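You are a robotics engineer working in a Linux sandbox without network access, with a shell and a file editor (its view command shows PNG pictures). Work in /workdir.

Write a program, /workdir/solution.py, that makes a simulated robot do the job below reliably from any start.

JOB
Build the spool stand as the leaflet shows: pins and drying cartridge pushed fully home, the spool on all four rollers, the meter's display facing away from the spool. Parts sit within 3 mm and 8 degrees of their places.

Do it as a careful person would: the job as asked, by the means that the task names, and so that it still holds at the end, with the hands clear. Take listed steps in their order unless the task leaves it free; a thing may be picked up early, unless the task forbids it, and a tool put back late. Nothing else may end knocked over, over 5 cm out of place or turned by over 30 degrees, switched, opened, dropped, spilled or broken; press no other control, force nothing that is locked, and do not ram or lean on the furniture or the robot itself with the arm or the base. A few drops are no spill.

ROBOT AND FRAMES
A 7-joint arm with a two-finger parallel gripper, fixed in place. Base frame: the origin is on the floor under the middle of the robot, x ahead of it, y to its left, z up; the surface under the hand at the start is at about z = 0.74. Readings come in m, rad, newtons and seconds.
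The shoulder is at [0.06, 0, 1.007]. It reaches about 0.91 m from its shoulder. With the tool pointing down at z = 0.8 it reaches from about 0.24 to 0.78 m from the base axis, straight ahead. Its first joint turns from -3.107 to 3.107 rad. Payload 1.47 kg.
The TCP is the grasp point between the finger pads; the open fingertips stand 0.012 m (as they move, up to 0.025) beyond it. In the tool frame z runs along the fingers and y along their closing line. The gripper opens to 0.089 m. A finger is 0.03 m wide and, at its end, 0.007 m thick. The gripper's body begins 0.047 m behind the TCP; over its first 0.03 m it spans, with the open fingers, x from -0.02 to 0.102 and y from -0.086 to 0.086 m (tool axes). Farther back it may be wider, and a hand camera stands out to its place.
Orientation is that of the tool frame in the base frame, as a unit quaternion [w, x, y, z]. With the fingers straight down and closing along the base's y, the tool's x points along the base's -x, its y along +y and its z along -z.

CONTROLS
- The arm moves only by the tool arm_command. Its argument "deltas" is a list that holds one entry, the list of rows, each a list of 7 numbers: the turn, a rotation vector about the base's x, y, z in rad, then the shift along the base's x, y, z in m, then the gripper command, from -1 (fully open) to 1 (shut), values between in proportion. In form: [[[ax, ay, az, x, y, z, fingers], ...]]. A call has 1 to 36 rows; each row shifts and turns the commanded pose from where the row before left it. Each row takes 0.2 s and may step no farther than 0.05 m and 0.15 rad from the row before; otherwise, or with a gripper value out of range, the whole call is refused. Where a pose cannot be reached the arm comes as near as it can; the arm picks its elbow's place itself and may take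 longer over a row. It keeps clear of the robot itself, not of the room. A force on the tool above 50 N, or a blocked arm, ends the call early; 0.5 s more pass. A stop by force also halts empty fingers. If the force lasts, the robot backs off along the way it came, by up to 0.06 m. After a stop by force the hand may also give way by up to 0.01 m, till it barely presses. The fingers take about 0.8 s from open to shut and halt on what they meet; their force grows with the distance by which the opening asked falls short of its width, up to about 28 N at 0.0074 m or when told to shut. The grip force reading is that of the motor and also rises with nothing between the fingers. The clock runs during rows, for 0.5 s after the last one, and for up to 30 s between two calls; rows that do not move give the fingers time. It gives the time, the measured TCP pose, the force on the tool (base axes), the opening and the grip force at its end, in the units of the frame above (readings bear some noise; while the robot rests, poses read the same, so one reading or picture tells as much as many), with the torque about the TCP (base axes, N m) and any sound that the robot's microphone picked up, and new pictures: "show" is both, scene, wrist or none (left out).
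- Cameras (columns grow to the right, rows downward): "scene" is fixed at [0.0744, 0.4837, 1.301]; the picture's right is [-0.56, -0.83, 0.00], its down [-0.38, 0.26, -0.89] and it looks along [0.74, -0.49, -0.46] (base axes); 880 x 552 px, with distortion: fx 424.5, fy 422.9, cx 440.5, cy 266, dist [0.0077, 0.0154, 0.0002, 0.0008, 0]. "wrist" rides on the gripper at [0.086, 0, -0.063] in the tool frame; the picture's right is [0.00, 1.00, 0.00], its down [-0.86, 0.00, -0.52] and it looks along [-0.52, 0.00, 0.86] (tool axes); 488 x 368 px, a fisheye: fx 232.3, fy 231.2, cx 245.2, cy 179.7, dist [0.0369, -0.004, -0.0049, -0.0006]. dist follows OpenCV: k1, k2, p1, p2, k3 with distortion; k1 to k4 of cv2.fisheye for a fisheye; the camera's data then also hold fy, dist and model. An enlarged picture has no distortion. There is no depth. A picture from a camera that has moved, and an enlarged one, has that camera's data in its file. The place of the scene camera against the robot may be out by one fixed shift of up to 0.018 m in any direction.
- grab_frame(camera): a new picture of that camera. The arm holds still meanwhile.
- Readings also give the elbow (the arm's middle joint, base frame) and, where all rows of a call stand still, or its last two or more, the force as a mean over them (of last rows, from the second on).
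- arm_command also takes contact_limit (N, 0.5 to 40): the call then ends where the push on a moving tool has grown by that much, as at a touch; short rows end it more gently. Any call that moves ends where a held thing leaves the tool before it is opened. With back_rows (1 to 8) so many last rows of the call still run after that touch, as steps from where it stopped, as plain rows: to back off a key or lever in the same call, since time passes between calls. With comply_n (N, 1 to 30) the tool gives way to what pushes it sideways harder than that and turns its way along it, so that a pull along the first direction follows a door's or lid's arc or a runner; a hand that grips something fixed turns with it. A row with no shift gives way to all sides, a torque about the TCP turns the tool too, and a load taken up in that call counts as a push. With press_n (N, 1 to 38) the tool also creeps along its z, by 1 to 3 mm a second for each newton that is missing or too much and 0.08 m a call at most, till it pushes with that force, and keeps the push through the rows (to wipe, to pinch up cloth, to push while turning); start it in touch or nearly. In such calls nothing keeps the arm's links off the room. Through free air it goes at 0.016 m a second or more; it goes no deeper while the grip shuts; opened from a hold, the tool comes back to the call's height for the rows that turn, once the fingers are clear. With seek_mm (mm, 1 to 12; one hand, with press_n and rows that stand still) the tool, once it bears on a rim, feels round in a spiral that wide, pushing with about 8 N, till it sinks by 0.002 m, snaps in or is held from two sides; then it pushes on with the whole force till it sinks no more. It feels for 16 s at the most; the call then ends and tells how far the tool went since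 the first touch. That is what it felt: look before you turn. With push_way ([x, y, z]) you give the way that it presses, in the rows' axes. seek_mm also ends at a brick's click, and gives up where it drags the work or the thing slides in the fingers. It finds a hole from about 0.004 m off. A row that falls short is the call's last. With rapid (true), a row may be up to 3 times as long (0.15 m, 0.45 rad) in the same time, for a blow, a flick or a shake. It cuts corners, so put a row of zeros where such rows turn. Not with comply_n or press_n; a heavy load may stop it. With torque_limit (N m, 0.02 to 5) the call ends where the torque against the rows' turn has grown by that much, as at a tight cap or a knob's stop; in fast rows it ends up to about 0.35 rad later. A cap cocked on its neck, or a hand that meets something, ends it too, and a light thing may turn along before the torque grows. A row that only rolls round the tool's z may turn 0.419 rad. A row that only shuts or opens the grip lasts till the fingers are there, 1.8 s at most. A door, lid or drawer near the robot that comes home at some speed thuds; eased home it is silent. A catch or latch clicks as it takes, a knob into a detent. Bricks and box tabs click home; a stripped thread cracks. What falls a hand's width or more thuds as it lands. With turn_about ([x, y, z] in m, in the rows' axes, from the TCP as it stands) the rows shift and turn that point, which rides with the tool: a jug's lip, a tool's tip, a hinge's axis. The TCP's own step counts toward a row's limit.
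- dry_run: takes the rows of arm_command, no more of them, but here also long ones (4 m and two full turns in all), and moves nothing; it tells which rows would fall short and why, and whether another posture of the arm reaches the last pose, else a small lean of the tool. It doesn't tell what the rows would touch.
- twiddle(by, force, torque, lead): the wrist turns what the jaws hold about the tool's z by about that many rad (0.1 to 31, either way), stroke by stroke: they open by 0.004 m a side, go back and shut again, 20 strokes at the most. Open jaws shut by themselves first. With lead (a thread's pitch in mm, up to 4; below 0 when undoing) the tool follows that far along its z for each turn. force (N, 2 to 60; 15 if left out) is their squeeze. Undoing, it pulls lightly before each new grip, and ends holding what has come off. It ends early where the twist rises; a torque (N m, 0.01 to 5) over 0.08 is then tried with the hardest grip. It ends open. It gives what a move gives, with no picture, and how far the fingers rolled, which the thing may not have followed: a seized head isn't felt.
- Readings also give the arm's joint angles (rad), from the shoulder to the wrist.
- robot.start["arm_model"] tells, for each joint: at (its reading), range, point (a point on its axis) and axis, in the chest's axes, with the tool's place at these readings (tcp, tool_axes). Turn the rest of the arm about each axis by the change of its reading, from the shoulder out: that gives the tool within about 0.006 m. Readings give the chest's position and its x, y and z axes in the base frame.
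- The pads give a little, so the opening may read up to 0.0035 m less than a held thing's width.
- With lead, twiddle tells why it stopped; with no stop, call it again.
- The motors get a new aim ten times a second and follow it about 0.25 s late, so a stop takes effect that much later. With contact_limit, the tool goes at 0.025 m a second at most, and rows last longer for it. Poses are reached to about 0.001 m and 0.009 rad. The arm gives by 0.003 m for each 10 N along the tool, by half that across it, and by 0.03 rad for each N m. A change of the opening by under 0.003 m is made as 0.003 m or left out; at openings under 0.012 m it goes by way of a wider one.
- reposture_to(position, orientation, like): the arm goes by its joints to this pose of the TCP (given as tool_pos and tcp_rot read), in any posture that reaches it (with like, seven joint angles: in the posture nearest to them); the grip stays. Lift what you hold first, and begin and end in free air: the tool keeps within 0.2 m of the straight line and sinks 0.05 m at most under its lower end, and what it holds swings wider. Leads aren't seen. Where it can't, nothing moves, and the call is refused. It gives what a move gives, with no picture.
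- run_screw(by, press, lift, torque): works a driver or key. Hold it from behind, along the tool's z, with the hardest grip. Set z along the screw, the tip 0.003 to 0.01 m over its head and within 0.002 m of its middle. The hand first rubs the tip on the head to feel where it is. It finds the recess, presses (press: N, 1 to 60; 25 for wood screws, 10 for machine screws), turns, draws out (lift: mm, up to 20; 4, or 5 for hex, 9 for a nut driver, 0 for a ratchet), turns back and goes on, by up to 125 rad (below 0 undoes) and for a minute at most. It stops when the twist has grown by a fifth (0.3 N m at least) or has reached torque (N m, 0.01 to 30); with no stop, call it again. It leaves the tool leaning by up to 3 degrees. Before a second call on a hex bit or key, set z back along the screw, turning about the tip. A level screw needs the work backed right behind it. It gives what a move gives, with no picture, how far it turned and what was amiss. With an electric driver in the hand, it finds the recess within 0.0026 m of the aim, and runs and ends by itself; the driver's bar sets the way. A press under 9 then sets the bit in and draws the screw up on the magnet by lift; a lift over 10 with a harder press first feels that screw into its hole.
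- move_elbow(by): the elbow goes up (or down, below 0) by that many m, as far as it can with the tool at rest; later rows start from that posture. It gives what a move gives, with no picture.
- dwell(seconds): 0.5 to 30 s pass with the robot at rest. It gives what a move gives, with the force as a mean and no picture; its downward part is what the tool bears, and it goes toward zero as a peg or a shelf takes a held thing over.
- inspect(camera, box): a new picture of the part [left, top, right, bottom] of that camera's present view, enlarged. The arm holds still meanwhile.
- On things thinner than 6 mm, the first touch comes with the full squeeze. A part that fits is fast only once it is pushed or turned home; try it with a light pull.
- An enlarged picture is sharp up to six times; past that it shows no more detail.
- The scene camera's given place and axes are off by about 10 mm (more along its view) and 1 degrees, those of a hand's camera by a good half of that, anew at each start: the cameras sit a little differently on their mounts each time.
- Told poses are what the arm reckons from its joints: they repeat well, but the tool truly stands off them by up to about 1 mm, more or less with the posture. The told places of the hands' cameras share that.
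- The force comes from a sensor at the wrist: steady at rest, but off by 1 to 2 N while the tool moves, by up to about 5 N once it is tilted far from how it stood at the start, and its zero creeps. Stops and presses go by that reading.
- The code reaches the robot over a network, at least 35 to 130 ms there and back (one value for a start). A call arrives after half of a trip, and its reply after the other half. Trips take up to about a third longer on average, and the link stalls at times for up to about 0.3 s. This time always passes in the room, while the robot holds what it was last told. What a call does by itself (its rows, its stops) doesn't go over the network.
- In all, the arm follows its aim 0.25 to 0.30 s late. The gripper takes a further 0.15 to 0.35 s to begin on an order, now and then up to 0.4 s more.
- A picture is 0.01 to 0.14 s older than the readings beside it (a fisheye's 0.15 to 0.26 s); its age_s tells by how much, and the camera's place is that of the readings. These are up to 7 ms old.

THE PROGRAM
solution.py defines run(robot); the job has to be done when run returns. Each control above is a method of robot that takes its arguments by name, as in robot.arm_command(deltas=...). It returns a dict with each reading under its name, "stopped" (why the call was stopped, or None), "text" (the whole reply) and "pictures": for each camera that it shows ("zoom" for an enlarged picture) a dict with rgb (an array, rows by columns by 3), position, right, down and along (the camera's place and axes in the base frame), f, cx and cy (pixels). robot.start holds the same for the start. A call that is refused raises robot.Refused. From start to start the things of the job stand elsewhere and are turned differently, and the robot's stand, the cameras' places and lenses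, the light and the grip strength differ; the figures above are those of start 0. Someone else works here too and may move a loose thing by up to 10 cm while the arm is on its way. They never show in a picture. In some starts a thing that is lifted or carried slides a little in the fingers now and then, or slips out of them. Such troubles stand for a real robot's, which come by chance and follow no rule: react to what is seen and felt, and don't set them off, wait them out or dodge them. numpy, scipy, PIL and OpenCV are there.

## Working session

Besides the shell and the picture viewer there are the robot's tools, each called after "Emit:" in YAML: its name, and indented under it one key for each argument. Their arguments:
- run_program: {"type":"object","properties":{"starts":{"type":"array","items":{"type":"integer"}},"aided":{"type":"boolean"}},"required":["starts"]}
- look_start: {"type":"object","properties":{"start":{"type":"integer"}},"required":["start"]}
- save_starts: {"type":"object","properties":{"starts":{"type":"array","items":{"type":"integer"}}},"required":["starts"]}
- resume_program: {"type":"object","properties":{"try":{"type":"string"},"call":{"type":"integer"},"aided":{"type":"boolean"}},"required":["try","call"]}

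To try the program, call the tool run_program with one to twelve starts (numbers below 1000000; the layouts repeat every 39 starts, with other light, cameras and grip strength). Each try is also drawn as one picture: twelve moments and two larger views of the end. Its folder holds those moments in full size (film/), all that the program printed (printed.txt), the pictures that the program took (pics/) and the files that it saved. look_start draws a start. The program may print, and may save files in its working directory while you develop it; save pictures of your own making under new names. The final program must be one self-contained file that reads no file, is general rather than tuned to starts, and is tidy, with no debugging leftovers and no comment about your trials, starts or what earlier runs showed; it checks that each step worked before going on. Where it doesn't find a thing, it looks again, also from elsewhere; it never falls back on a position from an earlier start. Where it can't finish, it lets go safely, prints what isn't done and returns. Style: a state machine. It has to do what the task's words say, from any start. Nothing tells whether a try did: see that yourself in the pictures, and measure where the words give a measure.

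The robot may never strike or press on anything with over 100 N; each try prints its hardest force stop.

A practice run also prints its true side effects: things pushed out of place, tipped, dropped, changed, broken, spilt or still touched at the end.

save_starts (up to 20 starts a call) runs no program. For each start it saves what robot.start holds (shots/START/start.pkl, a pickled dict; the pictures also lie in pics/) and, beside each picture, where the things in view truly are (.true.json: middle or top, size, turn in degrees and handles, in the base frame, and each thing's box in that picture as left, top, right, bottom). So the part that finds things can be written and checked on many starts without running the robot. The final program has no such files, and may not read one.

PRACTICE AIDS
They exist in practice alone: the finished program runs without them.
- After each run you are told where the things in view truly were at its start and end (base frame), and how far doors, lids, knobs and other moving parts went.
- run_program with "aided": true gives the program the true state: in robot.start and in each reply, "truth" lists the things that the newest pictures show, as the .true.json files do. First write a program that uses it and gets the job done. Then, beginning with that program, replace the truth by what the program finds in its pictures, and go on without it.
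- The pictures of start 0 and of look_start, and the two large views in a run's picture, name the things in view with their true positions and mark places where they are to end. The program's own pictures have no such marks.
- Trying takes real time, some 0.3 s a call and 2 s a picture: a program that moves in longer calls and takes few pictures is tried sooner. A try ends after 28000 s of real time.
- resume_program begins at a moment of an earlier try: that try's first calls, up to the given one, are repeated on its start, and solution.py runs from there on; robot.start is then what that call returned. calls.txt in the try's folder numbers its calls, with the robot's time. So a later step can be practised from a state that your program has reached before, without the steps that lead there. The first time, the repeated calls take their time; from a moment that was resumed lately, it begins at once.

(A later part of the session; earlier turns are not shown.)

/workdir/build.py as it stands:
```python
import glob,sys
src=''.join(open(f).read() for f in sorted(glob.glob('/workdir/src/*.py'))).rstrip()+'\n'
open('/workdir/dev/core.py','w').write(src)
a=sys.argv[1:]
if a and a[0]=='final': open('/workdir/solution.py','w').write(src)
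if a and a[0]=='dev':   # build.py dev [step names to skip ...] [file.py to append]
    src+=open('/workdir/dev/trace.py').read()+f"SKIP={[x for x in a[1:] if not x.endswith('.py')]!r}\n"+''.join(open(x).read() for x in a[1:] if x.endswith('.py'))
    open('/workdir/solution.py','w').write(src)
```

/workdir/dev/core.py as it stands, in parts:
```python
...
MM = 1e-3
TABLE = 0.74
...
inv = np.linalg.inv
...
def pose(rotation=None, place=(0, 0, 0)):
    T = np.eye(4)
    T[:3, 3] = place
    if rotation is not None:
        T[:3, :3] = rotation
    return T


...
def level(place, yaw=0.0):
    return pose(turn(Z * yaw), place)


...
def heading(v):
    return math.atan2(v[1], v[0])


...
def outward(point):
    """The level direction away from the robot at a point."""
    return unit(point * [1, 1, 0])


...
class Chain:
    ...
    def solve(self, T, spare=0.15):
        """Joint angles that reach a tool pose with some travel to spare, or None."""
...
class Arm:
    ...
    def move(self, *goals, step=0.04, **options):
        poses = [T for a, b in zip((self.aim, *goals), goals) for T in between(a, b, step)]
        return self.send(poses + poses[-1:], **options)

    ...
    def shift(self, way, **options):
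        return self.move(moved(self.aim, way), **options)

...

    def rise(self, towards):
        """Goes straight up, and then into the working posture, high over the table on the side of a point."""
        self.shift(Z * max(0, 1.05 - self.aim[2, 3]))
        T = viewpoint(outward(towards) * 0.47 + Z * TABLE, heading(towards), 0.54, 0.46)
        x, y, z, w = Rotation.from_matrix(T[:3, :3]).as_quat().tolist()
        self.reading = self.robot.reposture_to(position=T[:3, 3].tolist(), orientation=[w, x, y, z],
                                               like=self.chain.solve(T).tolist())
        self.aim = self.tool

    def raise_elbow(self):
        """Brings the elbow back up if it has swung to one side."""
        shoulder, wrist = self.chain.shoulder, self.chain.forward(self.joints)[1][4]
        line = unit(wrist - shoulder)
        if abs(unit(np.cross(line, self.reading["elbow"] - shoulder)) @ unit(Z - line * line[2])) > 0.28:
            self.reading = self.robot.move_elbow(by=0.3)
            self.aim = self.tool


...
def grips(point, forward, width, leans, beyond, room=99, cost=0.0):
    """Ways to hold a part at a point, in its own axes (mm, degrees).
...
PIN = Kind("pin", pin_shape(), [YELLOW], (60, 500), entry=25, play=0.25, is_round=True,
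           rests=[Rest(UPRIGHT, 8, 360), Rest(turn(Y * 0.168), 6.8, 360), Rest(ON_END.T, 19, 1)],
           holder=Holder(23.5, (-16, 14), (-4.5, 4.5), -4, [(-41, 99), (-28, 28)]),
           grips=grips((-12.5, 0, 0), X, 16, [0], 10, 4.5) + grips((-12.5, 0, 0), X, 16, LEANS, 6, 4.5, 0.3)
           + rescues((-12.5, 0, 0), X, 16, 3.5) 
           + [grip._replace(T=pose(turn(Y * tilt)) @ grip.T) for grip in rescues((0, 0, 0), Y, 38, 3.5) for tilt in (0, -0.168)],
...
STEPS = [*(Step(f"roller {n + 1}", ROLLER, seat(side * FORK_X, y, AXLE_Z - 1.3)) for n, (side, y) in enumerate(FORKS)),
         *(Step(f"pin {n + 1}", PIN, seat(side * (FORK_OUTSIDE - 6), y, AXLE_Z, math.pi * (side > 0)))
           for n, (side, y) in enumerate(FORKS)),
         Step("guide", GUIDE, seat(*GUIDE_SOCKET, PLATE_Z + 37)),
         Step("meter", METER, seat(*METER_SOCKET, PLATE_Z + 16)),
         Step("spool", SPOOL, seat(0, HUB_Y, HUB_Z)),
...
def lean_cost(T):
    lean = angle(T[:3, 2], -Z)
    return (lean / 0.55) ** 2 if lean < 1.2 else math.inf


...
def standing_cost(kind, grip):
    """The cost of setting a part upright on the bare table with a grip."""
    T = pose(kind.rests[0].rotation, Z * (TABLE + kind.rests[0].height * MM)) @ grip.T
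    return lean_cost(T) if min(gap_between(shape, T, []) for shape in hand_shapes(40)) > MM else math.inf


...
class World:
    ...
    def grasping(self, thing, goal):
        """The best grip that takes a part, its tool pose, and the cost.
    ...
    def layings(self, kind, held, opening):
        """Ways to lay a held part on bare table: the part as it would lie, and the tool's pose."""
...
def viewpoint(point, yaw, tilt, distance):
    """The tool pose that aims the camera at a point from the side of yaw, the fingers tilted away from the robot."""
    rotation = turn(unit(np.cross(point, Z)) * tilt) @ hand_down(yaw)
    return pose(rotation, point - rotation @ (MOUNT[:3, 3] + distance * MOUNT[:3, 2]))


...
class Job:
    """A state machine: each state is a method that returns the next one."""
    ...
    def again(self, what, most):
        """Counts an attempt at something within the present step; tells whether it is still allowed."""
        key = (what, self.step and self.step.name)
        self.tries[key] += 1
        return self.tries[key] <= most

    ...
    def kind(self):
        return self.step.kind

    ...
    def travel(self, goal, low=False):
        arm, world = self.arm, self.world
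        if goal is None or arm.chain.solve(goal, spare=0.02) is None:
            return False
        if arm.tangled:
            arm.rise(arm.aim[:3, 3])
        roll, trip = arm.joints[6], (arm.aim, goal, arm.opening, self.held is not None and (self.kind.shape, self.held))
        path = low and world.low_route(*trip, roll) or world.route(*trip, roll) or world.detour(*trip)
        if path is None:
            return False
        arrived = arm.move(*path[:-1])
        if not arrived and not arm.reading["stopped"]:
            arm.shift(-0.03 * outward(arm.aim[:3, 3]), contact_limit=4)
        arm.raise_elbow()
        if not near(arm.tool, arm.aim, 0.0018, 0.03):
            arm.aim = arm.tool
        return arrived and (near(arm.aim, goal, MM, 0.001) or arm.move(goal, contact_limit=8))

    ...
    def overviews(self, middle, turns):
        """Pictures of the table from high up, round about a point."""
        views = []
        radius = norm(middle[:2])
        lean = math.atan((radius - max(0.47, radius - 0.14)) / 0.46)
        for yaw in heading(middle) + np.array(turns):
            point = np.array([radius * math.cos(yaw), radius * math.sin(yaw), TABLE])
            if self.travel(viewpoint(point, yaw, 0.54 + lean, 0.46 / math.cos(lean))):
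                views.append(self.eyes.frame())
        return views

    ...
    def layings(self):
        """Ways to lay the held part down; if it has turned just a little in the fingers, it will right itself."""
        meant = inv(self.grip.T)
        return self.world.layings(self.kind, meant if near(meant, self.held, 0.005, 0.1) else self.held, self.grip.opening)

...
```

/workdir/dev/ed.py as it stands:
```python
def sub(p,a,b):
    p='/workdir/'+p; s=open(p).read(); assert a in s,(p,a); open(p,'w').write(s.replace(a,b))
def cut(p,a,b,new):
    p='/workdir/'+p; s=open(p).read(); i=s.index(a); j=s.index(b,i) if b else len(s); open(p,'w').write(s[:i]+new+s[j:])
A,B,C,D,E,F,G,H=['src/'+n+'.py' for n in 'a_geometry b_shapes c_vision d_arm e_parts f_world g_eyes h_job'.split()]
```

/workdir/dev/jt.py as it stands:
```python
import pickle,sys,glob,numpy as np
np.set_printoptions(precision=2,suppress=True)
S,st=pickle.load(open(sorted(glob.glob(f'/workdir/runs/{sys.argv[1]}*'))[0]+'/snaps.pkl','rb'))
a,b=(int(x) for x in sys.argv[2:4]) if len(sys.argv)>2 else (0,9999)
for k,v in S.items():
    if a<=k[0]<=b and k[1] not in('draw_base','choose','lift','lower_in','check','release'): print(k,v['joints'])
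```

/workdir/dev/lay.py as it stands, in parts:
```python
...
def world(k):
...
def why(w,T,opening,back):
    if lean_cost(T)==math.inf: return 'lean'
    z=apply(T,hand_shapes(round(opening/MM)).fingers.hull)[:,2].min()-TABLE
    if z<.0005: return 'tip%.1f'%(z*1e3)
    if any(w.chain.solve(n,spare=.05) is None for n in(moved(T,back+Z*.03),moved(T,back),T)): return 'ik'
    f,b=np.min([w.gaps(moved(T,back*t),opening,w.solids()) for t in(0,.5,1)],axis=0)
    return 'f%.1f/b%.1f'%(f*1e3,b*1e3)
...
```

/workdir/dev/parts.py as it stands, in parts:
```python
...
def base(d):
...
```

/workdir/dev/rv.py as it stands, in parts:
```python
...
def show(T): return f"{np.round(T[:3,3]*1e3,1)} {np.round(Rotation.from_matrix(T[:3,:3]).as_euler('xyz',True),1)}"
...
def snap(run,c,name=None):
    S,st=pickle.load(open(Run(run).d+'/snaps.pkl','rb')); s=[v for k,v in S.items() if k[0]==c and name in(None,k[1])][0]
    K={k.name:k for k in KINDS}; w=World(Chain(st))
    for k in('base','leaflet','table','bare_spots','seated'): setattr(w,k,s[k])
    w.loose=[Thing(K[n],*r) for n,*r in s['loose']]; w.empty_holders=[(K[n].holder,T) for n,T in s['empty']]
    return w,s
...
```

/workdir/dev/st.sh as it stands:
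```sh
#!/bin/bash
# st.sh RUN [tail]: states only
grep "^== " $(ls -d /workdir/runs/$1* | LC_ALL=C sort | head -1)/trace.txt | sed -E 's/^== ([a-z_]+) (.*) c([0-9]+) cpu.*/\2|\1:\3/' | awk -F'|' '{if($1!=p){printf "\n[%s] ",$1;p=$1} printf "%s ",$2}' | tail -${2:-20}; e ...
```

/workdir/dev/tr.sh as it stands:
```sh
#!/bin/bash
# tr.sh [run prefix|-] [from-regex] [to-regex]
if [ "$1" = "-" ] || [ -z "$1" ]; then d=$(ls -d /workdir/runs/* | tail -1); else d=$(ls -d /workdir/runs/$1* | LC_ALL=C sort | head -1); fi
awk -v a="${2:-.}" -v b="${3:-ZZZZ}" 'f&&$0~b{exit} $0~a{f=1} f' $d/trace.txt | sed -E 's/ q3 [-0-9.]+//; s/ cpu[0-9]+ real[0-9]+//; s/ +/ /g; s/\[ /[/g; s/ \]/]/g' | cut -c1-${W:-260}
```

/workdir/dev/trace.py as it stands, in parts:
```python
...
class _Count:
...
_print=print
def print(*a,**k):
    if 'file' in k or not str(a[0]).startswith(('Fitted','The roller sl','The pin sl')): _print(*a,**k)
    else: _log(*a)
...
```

```bash
cd /workdir; dev/st.sh 034_start57 3 | cut -c1-900; python3 dev/jt.py 034_start57 425 480; W=230 dev/tr.sh 034_start57 | tail -32
```

```text
[pin 2] reach:224 grasp:228 lift:231 carry:233 lost:235 survey:237 survey:259 choose:272 draw_base:272 choose:272 reach:272 grasp:276 lift:279 carry:281 align:282 slide_in:286 release:295 check:297 press_home:298 check:305 choose:306 
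[pin 3] reach:306 grasp:310 lift:313 carry:315 lost:317 survey:319 survey:332 choose:345 draw_base:345 choose:345 reach:345 grasp:349 lift:352 carry:354 set_down:354 survey:358 survey:388 choose:396 draw_base:396 choose:396 reach:396 grasp:400 lift:403 carry:405 align:408 slide_in:412 release:421 check:423 press_home:424 check:431 choose:432 
[pin 4] survey:432 choose:450 draw_base:450 choose:450 survey:450 choose:463 draw_base:463 choose:463 survey:463 survey:467 survey:469 survey:471 report:473 
(432, 'survey') [ 0.46  0.16  0.64  2.21 -0.13  0.8   0.39]
(450, 'survey') [ 0.82 -0.41  0.27  2.63  0.14  0.91 -1.06]
(463, 'survey') [ 0.61  0.01  0.13  2.22  0.    0.92 -1.05]
(467, 'survey') [-0.65  0.53  2.74  2.44 -0.64  0.52  0.6 ]
(469, 'survey') [-0.65  0.53  2.74  2.44 -0.64  0.52  0.6 ]
(471, 'survey') [-0.65  0.53  2.74  2.44 -0.64  0.52  0.6 ]
(473, 'report') [-0.65  0.53  2.74  2.44 -0.64  0.52  0.6 ]
 settled True stored False others [(1.38, 16), (1.02, 16), (0.96, 16), (0.76, 19)]
 display True -1.0 0.45581548838894 0.14563362 [227.5 257.6 755.5] [0. 0. 110.5]
== choose pin 4 c450
== draw_base pin 4 c450
== choose pin 4 c450
== survey pin 4 c450
 c451 t1178 16 [-63.5 447.4 1095.7] e [-0.1 -0.1 0.7] 5 F [1.7, -1.2, -1.7] w43.7/0 q7 0.0 
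 c453 t1181 8 [145.2 427.8 1095.6] e [0.5 -0.4 0.6] 6 F [1.1, -1.2, -1.0] w43.7/0 q7 0.1 
 c455 t1183 8 [322.3 317. 1095.4] e [0.4 -0.3 0.4] 6 F [0.2, -0.9, 0.0] w43.7/0 q7 0.1 
 c457 t1186 8 [430.1 138. 1095.6] e [-0.1 -0.5 0.6] 3 F [-1.0, -0.2, 0.6] w43.7/0 q7 0.2 
 #200 find_base base [304.4 484.8 741.] [-0. 0. 135.5] d [19. 2.1 1. 0.1 -0.4 61.9] m1.12 s0.73 c0.88 seen1.00 = 1.18
 leaflet [500. 600. 740.] [0. 0. -56.]
 c459 t1191 10 [431.5 287.7 1095.3] e [0.1 -0.1 0.3] 3 F [0.2, 0.0, 0.0] w43.1/0 q7 0.1 
 c460 t1200 6 [431.6 288.1 906.] e [0.2 0.3 0.6] 4 F [0.0, 0.2, 0.4] w43.7/0 q7 0.1 
 #205 identify pin [384.9 268.2 755.] [0.7 -20. -172.2] d [1.7 0.7 2.5 -69.9 341.9 -64.] m1.00 s0.68 c0.98 seen1.00 = 1.17
 settled False stored False others [(1.06, 21), (0.92, 23), (0.88, 13), (0.88, 8)]
 c462 t1209 11 [391.7 303.6 905.8] e [0.2 -0.2 0.4] 5 F [-0.3, 0.1, 0.0] w43.7/0 q7 -1.0 
 #206 identify pin [387. 270.1 761.8] [2.9 -35.8 -176.4] d [0.2 0.2 1. -137.5 611.7 -136.5] m0.81 s0.87 c0.95 seen1.00 = 1.34
 settled False stored False others [(1.34, 22), (1.32, 22), (0.85, 14), (0.75, 21)]
== choose pin 4 c463
== draw_base pin 4 c463
== choose pin 4 c463
== survey pin 4 c463
 c464 t1235 22 [-150.5 426.3 1096.2] e [0.5 0.3 1.2] 1 F [1.6, -1.1, -1.5] w43.7/0 q7 0.6 
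 c466 t1236 2 [-150.5 426.3 1096.] e [0.5 0.3 1.] 2 F [1.6, -1.1, -1.5] w43.7/0 q7 0.6 
== survey pin 4 c467
 c468 t1238 2 [-150.5 426.3 1096.1] e [0. 0. 0.1] 0 F [1.7, -1.0, -1.3] w43.7/0 q7 0.6 
== survey pin 4 c469
 c470 t1240 2 [-150.5 426.3 1096.] e [0. 0. -0.1] 0 F [1.7, -1.2, -1.5] w43.7/0 q7 0.6 
== survey pin 4 c471
 c472 t1241 2 [-150.5 426.3 1096.] e [0. 0. 0.] 0 F [1.7, -1.1, -1.4] w43.7/0 q7 0.6 
== report pin 4 c473
```

```bash
cd /workdir; cat > dev/x_flip.py <<'E'

def run(robot):
    job=Job(_Count(robot)); arm=job.arm; np.set_printoptions(precision=2)
    def rep(T,like,tag):
        x,y,z,w=Rotation.from_matrix(T[:3,:3]).as_quat().tolist()
        try:
            arm.reading=robot.reposture_to(position=T[:3,3].tolist(),orientation=[w,x,y,z],like=list(map(float,like))); arm.aim=arm.tool; _print(tag,arm.joints); return True
        except robot.Refused as e: _print(tag,'refused'); return False
    def high(b,r=.47,h=.46): return viewpoint(np.array([r*math.cos(b),r*math.sin(b),TABLE]),b,.54,h)
    arm.rise(np.array([.3,.48,0])); _print(arm.joints)
    for name,f in (('shoulder',lambda q:q*[1,-1,1,1,1,1,1]+[-3,0,2.9,0,0,0,0]),('wrist',lambda q:q*[1,1,1,1,1,-1,1]+[0,0,0,0,2.9,0,2.9]),('both',lambda q:q*[1,-1,1,1,1,-1,1]+[-3,0,2.9,0,2.9,0,2.9])):
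        T=high(1.0); arm.move(T); q=arm.chain.solve(T); _print('==',name,q)
        if not rep(T,f(q),'flip'): continue
        _print(arm.move(high(1.7)),arm.joints)
        if rep(high(1.7),arm.chain.solve(high(1.7)),'in place'): continue
        if rep(high(1.0),q,'far'): continue
        _print(arm.move(high(1.0)),arm.joints)
        if rep(high(1.0),q,'in place 1.0'): continue
E
python3 build.py dev dev/x_flip.py
```

```text
(no output)
```

Emit:
run_program:
  starts: [57]

```text
start 57: the program ran to its end; ended at 34 s after 14 calls; force stops 0; side effects: none; picture: runs/035_start57/film.png
truly, at the start (base frame, m): roller stand base middle [0.303, 0.48, 0.766], turned 135.0 degrees; orange roller middle [0.047, 0.503, 0.764], turned 38.0 degrees; yellow axle pin middle [0.005, 0.557, 0.764], turned 127.0 degrees; orange roller middle [0.091, 0.537, 0.764], turned 38.0 degrees; yellow axle pin middle [0.049, 0.592, 0.764], turned 127.0 degrees; orange roller middle [0.344, 0.318, 0.764], turned 42.0 degrees; yellow axle pin middle [0.39, 0.267, 0.764], turned 132.0 degrees; orange roller middle [0.385, 0.356, 0.764], turned 42.0 degrees; yellow axle pin middle [0.432, 0.305, 0.764], turned 132.0 degrees; small red spool middle [0.228, 0.701, 0.828], turned -49.0 degrees; white drying cartridge middle [0.503, 0.431, 0.776], turned 130.0 degrees; green filament guide middle [0.549, 0.199, 0.782], turned -70.0 degrees; damp meter middle [0.228, 0.258, 0.756], turned 110.0 degrees; roller holder middle [0.391, 0.308, 0.751], turned -48.0 degrees; roller holder middle [0.045, 0.551, 0.751], turned -53.0 degrees; cartridge rest middle [0.5, 0.435, 0.748], turned -50.0 degrees
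truly, at the end (base frame, m): roller stand base middle [0.303, 0.48, 0.766], turned 135.0 degrees; orange roller middle [0.047, 0.503, 0.764], turned 38.0 degrees; yellow axle pin middle [0.005, 0.557, 0.764], turned 127.0 degrees; orange roller middle [0.091, 0.537, 0.764], turned 38.0 degrees; yellow axle pin middle [0.049, 0.592, 0.764], turned 127.0 degrees; orange roller middle [0.344, 0.318, 0.764], turned 42.0 degrees; yellow axle pin middle [0.39, 0.267, 0.764], turned 132.0 degrees; orange roller middle [0.385, 0.356, 0.764], turned 42.0 degrees; yellow axle pin middle [0.432, 0.305, 0.764], turned 132.0 degrees; small red spool middle [0.228, 0.701, 0.828], turned -49.0 degrees; white drying cartridge middle [0.503, 0.431, 0.776], turned 130.0 degrees; green filament guide middle [0.549, 0.199, 0.782], turned -70.0 degrees; damp meter middle [0.228, 0.258, 0.756], turned 110.0 degrees; roller holder middle [0.045, 0.551, 0.751], turned -53.0 degrees
[ 1.15 -0.67  0.02  2.45 -0.09  0.83  0.2 ]
== shoulder [ 1.16 -0.67  0.    2.45 -0.11  0.83  0.22]
flip [-1.65  0.69  2.89  2.43 -0.38  0.89  0.42]
True [-0.75  0.57  2.72  2.33 -0.49  0.86  0.51]
in place [ 1.82 -0.52  0.04  2.35 -0.09  0.78  0.21]
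== wrist [ 1.16 -0.67  0.    2.45 -0.11  0.83  0.22]
flip [ 1.14 -0.67  0.02  2.45 -0.09  0.83  0.2 ]
True [ 1.55 -0.54  0.26  2.35  0.11  0.78  0.05]
in place [ 1.82 -0.52  0.04  2.35 -0.08  0.78  0.2 ]
== both [ 1.16 -0.67  0.    2.45 -0.11  0.83  0.22]
flip [ 1.14 -0.67  0.02  2.45 -0.09  0.83  0.2 ]
True [ 1.54 -0.54  0.27  2.35  0.11  0.78  0.06]
in place [ 1.81 -0.52  0.04  2.35 -0.09  0.78  0.21]
```

```bash
cd /workdir; cat > dev/e1.py <<'E'
from ed import *
cut(D,'    def rise(self','    def raise_elbow','''    def rise(self, towards):
        """Goes straight up, and then into the working posture, high over the table on the side of a point."""
        self.shift(Z * max(0, 1.05 - self.aim[2, 3]))
        T = viewpoint(outward(towards) * 0.47 + Z * TABLE, heading(towards), 0.54, 0.46)
        x, y, z, w = Rotation.from_matrix(T[:3, :3]).as_quat().tolist()
        goal = dict(position=T[:3, 3].tolist(), orientation=[w, x, y, z], like=self.chain.solve(T).tolist())
        try:
            self.reading = self.robot.reposture_to(**goal)
        except self.robot.Refused:
            self.move(T)
            self.reading = self.robot.reposture_to(**goal)
        self.aim = self.tool

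''')
sub(H,'''        if arm.tangled:
            arm.rise(arm.aim[:3, 3])
''','''        if arm.tangled and world.base is not None and self.again("untangle", 3):
            arm.rise(world.base[:3, 3])
''')
sub(H,"for yaw in heading(middle) + np.array(turns):","for yaw in np.clip(heading(middle) + np.array(turns), -1.5, 1.5):")
E
PYTHONPATH=dev python3 dev/e1.py; python3 build.py; for r in 45 54 59 56; do echo "-- $r"; grep -E "HARNESS|identify (pin|roller|guide|meter|spool)|== (give_up|set_down|grasp)" runs/034_start$r/trace.txt | sed -E 's/ +/ /g; s/ d \[[^]]*\]//; s/ cpu.*//; s/ m-?[0-9.]+ / /; s/ seen[0-9.]+//; s/\[ /[/g' | awk '/HARNESS/{f=1} f' | python3 -c "
import sys,re
seen={}
for l in sys.stdin:
    l=l.strip(); m=re.search(r'identify (\w+) \[(\S+) (\S+) .* = (\S+)',l)
    if m:
        k=(m.group(1),round(float(m.group(2))/20),round(float(m.group(3))/20),float(m.group(4))>1); seen[k]=seen.get(k,0)+1
        if seen[k]>1 or float(m.group(4))<.8: continue
        l=l.replace('identify ','')
    print(l.replace('== ','').replace('HARNESS let go of','DROP'),end=' | ' if l.startswith('==') else '\n')
"; echo; done
```

```text
-- 45
DROP roller 2 19 25 [0.394 0.387 0.83 ]
grasp roller 2 c122 | grasp roller 3 c143 | DROP roller 3 16 25 [0.277 0.314 0.795]
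#70 roller [262.2 338.9 745.9] [-133.3 90. -129.3] s0.87 c1.00 = 1.37
grasp roller 3 c207 | give_up roller 4 c323 | grasp pin 1 c327 | DROP pin 1 12 15 [0.426 0.256 0.796]
#150 pin [388.5 257.9 748. ] [0. -0. -3.8] s0.94 c1.00 = 1.44
grasp pin 1 c351 | grasp pin 2 c379 | DROP pin 2 17 23 [0.372 0.432 0.892]
#176 pin [293.7 521. 758.9] [4.5 -90. -12.5] s0.95 c0.91 = 1.41
grasp pin 2 c406 | grasp pin 3 c434 | set_down pin 3 c438 | #202 pin [520.8 228.6 747.9] [0. -0. -0.2] s0.83 c0.95 = 1.30
grasp pin 3 c459 | set_down pin 3 c463 | #211 pin [400.1 489.9 747.9] [0. -0. -0.3] s0.86 c0.97 = 1.34
#212 pin [400. 490.1 747.8] [0. -0. -0.3] s0.67 c0.94 = 1.14
grasp pin 3 c488 | set_down pin 3 c492 | #223 pin [399.5 220.2 747.9] [0. -0. -0.2] s0.87 c1.00 = 1.37
grasp pin 3 c525 | set_down pin 3 c529 | grasp pin 3 c550 | set_down pin 3 c554 | give_up pin 3 c554 | grasp pin 4 c615 | grasp guide c645 | grasp meter c667 | DROP meter 8 23 [0.539 0.257 0.8 ]
#299 meter [532.6 225. 753.6] [150.2 89.5 22.4] s0.95 c0.70 = 1.29
grasp meter c693 | set_down meter c697 | #311 meter [310.3 460.3 755.9] [-0. -0. -0.3] s0.88 c0.84 = 1.30
grasp meter c729 | give_up pin 3 c928 | 
-- 54
DROP roller 2 9 27 [0.191 0.427 0.81 ]
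#48 roller [166.8 447.8 746. ] [-98.1 90. -106.1] s0.87 c1.00 = 1.37
#56 roller [83.7 454.2 763.6] [-0. 0. 132.1] s0.97 c0.94 = 1.44
grasp roller 2 c133 | grasp roller 3 c152 | #87 roller [139.7 390.4 746. ] [-108.3 90. -112.3] s0.86 c1.00 = 1.36
grasp roller 4 c200 | DROP roller 4 14 22 [0.241 0.429 0.825]
#97 roller [278.7 430.5 757.6] [-118. 90. -122.] s0.85 c1.00 = 1.35
grasp roller 4 c233 | grasp pin 1 c255 | DROP pin 1 1 16 [0.492 0.297 0.797]
#115 pin [474.2 278.5 763.5] [-0. -0. 136.3] s0.94 c1.00 = 1.44
grasp pin 1 c278 | grasp pin 2 c311 | grasp pin 3 c344 | DROP pin 3 2 13 [0.441 0.274 0.797]
#158 pin [466. 245.8 763.5] [124.1 -90. -132.1] s0.95 c0.98 = 1.44
grasp pin 3 c367 | grasp pin 4 c401 | set_down pin 4 c405 | give_up pin 4 c405 | grasp guide c417 | grasp meter c440 | DROP meter 22 48 [0.129 0.25 0.795]
give_up meter c621 | #289 pin [190. 549.5 759. ] [-53. -90. 61.] s0.92 c0.95 = 1.40
grasp pin 4 c680 | set_down pin 4 c684 | give_up pin 4 c684 | 
-- 59
DROP roller 2 1 22 [0.378 -0.081 0.794]
#50 roller [370.5 -86.2 763.6] [0. 0. 93.9] s0.86 c0.99 = 1.36
#60 meter [319.3 -232.3 756. ] [0. -0. 19.6] s0.82 c0.97 = 1.30
#69 pin [375.3 -155.5 763.5] [0. -0. 94.1] s0.92 c1.00 = 1.42
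grasp roller 2 c182 | grasp roller 3 c204 | grasp roller 4 c225 | DROP roller 4 11 31 [0.377 0.162 0.81 ]
#102 roller [377.8 206.5 746. ] [-142.3 90. -134.3] s0.83 c1.00 = 1.33
grasp roller 4 c303 | grasp pin 1 c323 | grasp pin 2 c356 | DROP pin 2 13 17 [0.554 -0.032 0.784]
#164 pin [524.1 -19. 750.1] [0.9 -13.3 124.2] s0.69 c0.98 = 1.18
grasp pin 2 c416 | grasp pin 3 c451 | DROP pin 3 17 21 [0.505 0.166 0.784]
#205 pin [474.6 186.3 759. ] [-6.4 -90. 2.4] s0.91 c0.97 = 1.39
grasp pin 3 c512 | set_down pin 3 c516 | give_up pin 3 c516 | #226 pin [538.5 -38.8 746.1] [-1. 20.5 -58.7] s0.42 c0.97 = 0.90
#228 pin [639.8 -21.6 759. ] [23.4 -90. -15.4] s0.94 c0.97 = 1.43
grasp pin 4 c565 | set_down pin 4 c569 | give_up pin 4 c569 | grasp guide c580 | DROP guide 25 39 [0.384 -0.076 0.885]
#247 guide [407.8 -152.7 747.6] [-65.1 81.2 -150.3] s0.60 c0.88 = 1.04
#248 guide [411.4 -151.9 750.2] [90. -0. 3.3] s0.68 c0.67 = 1.01
give_up guide c734 | 
-- 56
DROP roller 3 4 24 [0.225 0.587 0.789]
#58 roller [228.4 609.4 754.9] [0. 0. 121.2] s0.96 c0.81 = 1.37
grasp roller 3 c151 | grasp roller 4 c171 | DROP roller 4 18 25 [0.453 0.533 0.84 ]
#76 roller [449.4 552.9 746. ] [-22.7 90. -30.7] s0.42 c1.00 = 0.92
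#77 roller [440.1 556.5 767.4] [41.6 -31.4 117.5] s0.95 c0.90 = 1.40
grasp roller 4 c198 | grasp pin 1 c219 | DROP pin 1 14 28 [0.325 0.401 0.796]
#94 pin [424.2 374.5 746.7] [-0.7 9.5 63.6] s0.95 c0.88 = 1.38
grasp pin 1 c242 | grasp pin 2 c277 | grasp pin 3 c311 | grasp pin 4 c357 | DROP pin 4 5 10 [0.483 0.41 0.791]
#164 pin [523.3 411.4 748. ] [-0. -0. -154.7] s0.89 c0.98 = 1.38
grasp pin 4 c384 | set_down pin 4 c388 | #173 pin [219.7 518.7 748. ] [0. 0. -0.4] s0.77 c0.93 = 1.24
#182 pin [168.6 475.9 746.8] [-0.1 9.6 99.5] s0.87 c0.90 = 1.32
grasp pin 4 c435 | set_down pin 4 c485 | grasp pin 4 c504 | grasp guide c538 | DROP guide 3 29 [0.609 0.277 0.83 ]
#248 guide [606.7 289.9 748.5] [35.3 89.7 171.7] s0.87 c0.95 = 1.35
grasp guide c562 | grasp meter c584 | grasp spool c607 | DROP spool 13 17 [0.402 0.52 0.935]
#280 spool [314.5 593.2 766.7] [-66. 84.7 -54. ] s0.82 c0.88 = 1.26
give_up spool c780 | 
```

```bash
cd /workdir; W=200 dev/tr.sh 034_start54 "== choose pin 4 c" "== choose guide" | grep -vE "^ settled" | tail -22; W=200 dev/tr.sh 034_start59 "== grasp pin 3 c512" "== choose pin 4" | head -14;  W=200 dev/tr.sh 034_start45 "== grasp pin 3 c434" "== give_up pin 3" | grep -E "== (lift|set_down)"
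```

```text
 c424 t948 4 [369.3 535.7 847.] e [2.1 -1.2 -1.] 6 F [0.6, 0.0, -1.4] w12.1/18 q7 0.8 
== align guide c424 held [13.1 -0.1 33.5] [179.1 30. -0.1]
 #182 sight_held guide [363.8 536.7 811.1] [-0.2 0.3 -4.7] d [-0.1 0.1 -0.4 1.9 3.1 1.9] m1.33 s0.96 c0.74 seen0.91 = 1.33
 #183 sight_base base [326.8 464.3 739.9] [-0. 0. 175.5] d [0.9 0.9 -0.1 0.3 -0.1 -0.1] m1.34 s0.88 c0.99 seen0.46 = 1.38
 c427 t950 2 [369.8 537.2 840.] e [1.7 -0.4 -1.4] 7 F [0.4, -0.1, -1.1] w12.1/17 q7 0.8 
 #184 sight_held guide [364.2 538.3 804.] [-0.2 0.4 -4.6] d [-0.1 0. -0. 1.2 2.6 0.1] m1.39 s0.92 c0.72 seen0.91 = 1.29
 #185 sight_base base [326.7 464.3 740.1] [-0. 0. 175.5] d [-0.1 -0.1 0.1 0.7 -0.1 -0.1] m1.18 s0.90 c0.98 seen0.36 = 1.39
== lower_in guide c428 held [13.1 -0.3 34.] [179.2 29.6 -0.3]
 c429 t951 3 [369.6 536.1 838.1] e [1.6 -1.3 -0.6] 5 F [0.4, 0.0, -1.2] w12.1/17 q7 0.8 
 c430 t953 12 [369.9 536.5 836.2] e [1.9 -0.9 -0.] 5 F [0.5, 0.0, -0.4] w12.1/18 q7 0.8 STOP
 c431 t954 11 [370.1 536.7 836.2] e [2.1 -0.7 -0.] 5 F [0.4, 0.0, -0.5] w12.1/17 q7 0.8 STOP
 c432 t960 3 [365.5 536.5 824.3] e [-2.5 -0.9 -11.9] 6 F [0.4, 0.1, -0.3] w12.1/17 q7 0.8 STOP the tool went since the first touch: [-0.0046, -0.0005, -0.0119] stopped in row 3: it sank and bears agai
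 #186 sight_base base [326.2 463.9 740.2] [-0.1 0. 175.6] d [-0.4 -0.3 0.2 1. -0.3 2.8] m1.14 s0.90 c0.98 seen0.35 = 1.39
 #187 sight_held guide [360.2 538.1 788.5] [0. 0.1 -4.7] d [0.1 0.2 0.1 -5.4 0.2 -0.1] m1.26 s0.77 c0.70 seen0.67 = 1.12
 #188 sight_held guide [361.4 537.8 788.6] [0.9 -1.3 -4.6] d [1.3 -0.1 0.2 7.1 -26.3 2.5] m1.47 s0.97 c0.69 seen0.71 = 1.31
== release guide c433 held [14.1 -0.3 33.1] [179.6 31.1 -0.5]
 c434 t962 1 [365.5 536.5 824.2] e [0. 0. -0.1] 0 F [0.4, -0.2, -1.0] w24.0/0 q7 0.8 
 c435 t964 5 [390. 533.9 867.7] e [-0.2 0.2 0.] 0 F [0.5, 0.0, -1.4] w24.0/0 q7 0.8 
== check guide c435
 #189 sight_base base [326.3 464. 740.2] [-0.1 -0. 175.6] d [0.1 0.1 0.2 1.4 -0. 0.] m1.12 s0.94 c0.99 seen0.34 = 1.44
 #190 sight_fitted guide [362. 538.2 788.2] [-0.3 0. 175.7] d [-0. -0.2 -0.5 3.9 -0.5 1.] m1.57 s0.92 c0.92 seen0.83 = 1.38
Fitted: guide, 0.6 mm and 0.2 degrees off.
== grasp pin 3 c512
 c513 t1288 5 [469.4 193.1 770.2] e [0.2 -0.3 0.] 8 F [0.5, 0.1, 0.2] w28.4/0 q7 2.7 
 c514 t1289 1 [469.4 193.1 770.2] e [0.2 -0.3 0.] 8 F [0.6, 0.2, 0.1] w16.0/18 q7 2.7 
== lift pin 3 c514 held [-3.4 0. 13.8] [-122. 40. 0.]
 c515 t1291 4 [469.1 193.1 790.3] e [-0.1 -0.3 0.1] 8 F [0.9, -0.1, -0.5] w16.0/18 q7 2.6 
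 #220 sight_held pin [472.6 185.8 778.9] [-164.3 -89.8 164.1] d [-0.9 -0.1 0.1 5.1 -4.1 0.] m1.31 s0.65 c0.94 seen0.93 = 1.12
 #221 sight_held pin [472.4 185.7 778.] [147.3 -89.3 -147.5] d [-1.1 -0.2 -0.8 12.3 -9.8 0.1] m1.46 s0.90 c0.93 seen0.91 = 1.37
== carry pin 3 c516 held [-4.3 1.1 14.] [-121.3 39.7 1.1]
== set_down pin 3 c516 held [-4.3 1.1 14.] [-121.3 39.7 1.1]
== give_up pin 3 c516 held [-4.3 1.1 14.] [-121.3 39.7 1.1]
 c517 t1327 28 [640.3 -27.8 1014.7] e [-0.2 0.3 -0.5] 6 F [0.7, 0.1, 0.5] w16.0/19 q7 -1.5 
 c519 t1339 7 [640.6 -28.9 785.4] e [0.1 -0.8 -0.8] 3 F [0.4, -0.4, 1.0] w16.0/19 q7 -2.2 
 c520 t1342 14 [641.2 -29.3 770.8] e [0.7 -1.2 -0.1] 2 F [0.0, -0.4, 1.7] w16.0/18 q7 -2.2 STOP
 c521 t1343 1 [641.1 -29.3 770.8] e [0.6 -1.2 -0.1] 2 F [0.0, -0.5, 1.0] w28.0/0 q7 -2.2 
== lift pin 3 c436 held [0. 0. 20.8] [170. 0. -90.]
== set_down pin 3 c438 held [-0.1 0.4 20.8] [170. -0.1 -89.9]
== lift pin 3 c461 held [24. 0. 19.3] [180. 0. 0.]
== set_down pin 3 c463 held [23.9 0.5 20.3] [-180. 0.1 0.1]
== lift pin 3 c490 held [24. 0. 19.3] [-180. 0. 0.]
== set_down pin 3 c492 held [23.5 0.6 20.] [-180. 0.4 0.3]
== lift pin 3 c527 held [24. 0. 19.3] [-180. 0. 0.]
== set_down pin 3 c529 held [24.2 0.3 19.8] [-180. -0.2 -0.4]
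== lift pin 3 c552 held [24. 0. 19.3] [180. 0. 0.]
== set_down pin 3 c554 held [23.8 0.4 19.4] [180. 0.1 -0.2]
```

```bash
cd /workdir/dev; cat > t44.py <<'E'
from lay import *
w,s=snap('034_start45',463,'set_down'); held=s['held']; step=STEPS[6]; goal=w.goal(step)
print(show(w.base),[(t.kind.name,np.round(t.T[:3,3]*1e3).astype(int).tolist()) for t in w.loose],list(w.seated))
print([why(w,T,.028,-goal[:3,0]*.037) for tw in PIN.twins if lean_cost(T:=goal@tw@inv(held))<9])
for run,c in (('034_start59',516),('034_start54',405)):
    w,s=snap(run,c,'set_down'); held=s['held']; print(show(held))
    print([(tuple(np.round(t.T[:3,3]*1e3-[0,0,740]).astype(int).tolist()),round(T[2,2],2),round(w.grasping(t,w.goal(STEPS[7]))[2],1)) for t,T in itertools.islice(w.layings(PIN,held,.028),4)])
    for r in PIN.rests[:2]:
      G=level((.6,0,TABLE+(r.height+3)*MM),0)@pose(r.rotation)
      print([min(((lean_cost(T:=level(G[:3,3],y)@pose(G[:3,:3])@tw@inv(held)),why(w,T,.028,-.05*T[:3,2])) for tw in PIN.twins))[1] for y in np.arange(8)*math.pi/4])
for g in PIN.grips[:60:2]: print(show(inv(g.T)),g.cost,round(standing_cost(PIN,g),1),end=' | ')
E
python3 t44.py | sed 's/np.float64//g'
```

```text
[392.9 345.6 739.5] [-0.1  0.  97.2] [('spool', [307, 591, 827]), ('cartridge', [598, 289, 776]), ('guide', [698, 68, 781]), ('meter', [627, 159, 755]), ('pin', [294, 521, 759])] ['roller 1', 'roller 2', 'roller 3', 'roller 4', 'spool', 'cartridge', 'pin 1', 'pin 2']
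['f5.1/b-19.3', 'f5.0/b-19.3', 'f4.8/b-19.3', 'f3.6/b-19.3', 'f2.4/b-19.3', 'f1.8/b-19.3', 'f1.8/b-16.1', 'ik', 'ik', 'ik', 'f4.3/b-4.8', 'f5.1/b-15.0', 'f5.0/b-17.7']
[-4.3  1.1 14. ] [-121.3   39.7    1.1]
[((640, -20, 19), (-0.64), (45.9)), ((640, -20, 19), (-0.64), (45.9)), ((640, -20, 19), (-0.64), (46.0)), ((640, -20, 19), (-0.64), (45.9))]
['tip-10.1', 'tip-10.1', 'tip-10.1', 'tip-10.1', 'tip-10.1', 'tip-10.1', 'tip-10.1', 'tip-10.1']
['tip-12.4', 'tip-12.4', 'tip-12.4', 'tip-12.4', 'tip-12.4', 'tip-12.4', 'tip-12.4', 'tip-12.4']
[-3.3 -0.2 14.9] [62.9 40.  -0.3]
[((190, 550, 19), (-0.64), (45.7)), ((190, 550, 19), (-0.64), (45.7)), ((190, 550, 19), (-0.64), (45.7)), ((190, 550, 19), (-0.64), (45.7))]
['tip-9.2', 'tip-9.2', 'tip-9.2', 'tip-9.2', 'tip-9.2', 'tip-9.2', 'tip-9.2', 'tip-9.2']
['tip-11.4', 'tip-11.4', 'tip-11.4', 'tip-11.4', 'tip-11.4', 'tip-11.4', 'tip-11.4', 'tip-11.4']
[24.  -0.  15.3] [180.   0.   0.] 0.0 inf | [24.  -0.  19.3] [180.   0.   0.] 0.3 0.0 | [25.  -0.  22.5] [180. -15.   0.] 0.3 inf | [23.8 -0.  27.7] [180. -30.   0.] 0.3 inf | [21.8 -0.  30.7] [180. -45.   0.] 0.3 inf | [24.  -0.  15.3] [180.   0.   0.] 2.0 inf | [24.  -0.  19.3] [180.   0.   0.] 2.3 0.0 | [25.  -0.  22.5] [180. -15.   0.] 2.3 inf | [23.8 -0.  27.7] [180. -30.   0.] 2.3 inf | [21.8 -0.  30.7] [180. -45.   0.] 2.3 inf | [12.5 -0.  21.8] [180.   0.   0.] 2.5 0.0 | [ 0.   0.  20.8] [180.   0.  90.] 2.5 0.0 | [-0.  -0.  20.8] [180.   0. -90.] 2.5 0.0 | [24.  -0.  21.8] [180.   0.   0.] 3 0.0 | [24.4 -0.  23.9] [180. -10.   0.] 3 inf | [24. -0. 27.] [180. -25.   0.] 3 inf | [22.6 -0.  29.9] [180. -40.   0.] 3 inf | [-1.   0.  21.8] [180.   0. 180.] 3 0.0 | [-0.3  0.  19.6] [180.  10. 180.] 3 inf | [ 1.3  0.  16.5] [180.  25. 180.] 3 inf | [ 3.4  0.  13.8] [180.  40. 180.]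 3 inf | [11.5  0.  20.8] [180.   0.  90.] 3 0.0 | [-11.5  -0.   20.8] [180.   0. -90.] 3 0.0 | [12.   0.  20.8] [170.   0.  90.] 3 inf | [-12.   -0.   20.8] [170.   0. -90.] 3 inf | [12.7  0.  20.8] [155.   0.  90.] 3 inf | [-12.7  -0.   20.8] [155.   0. -90.] 3 inf | [13.   0.  20.9] [140.   0.  90.] 3 inf | [-13.   -0.   20.9] [140.   0. -90.] 3 inf | [11.5 -0.  20.8] [180.   0. -90.] 3 0.0 | 
```

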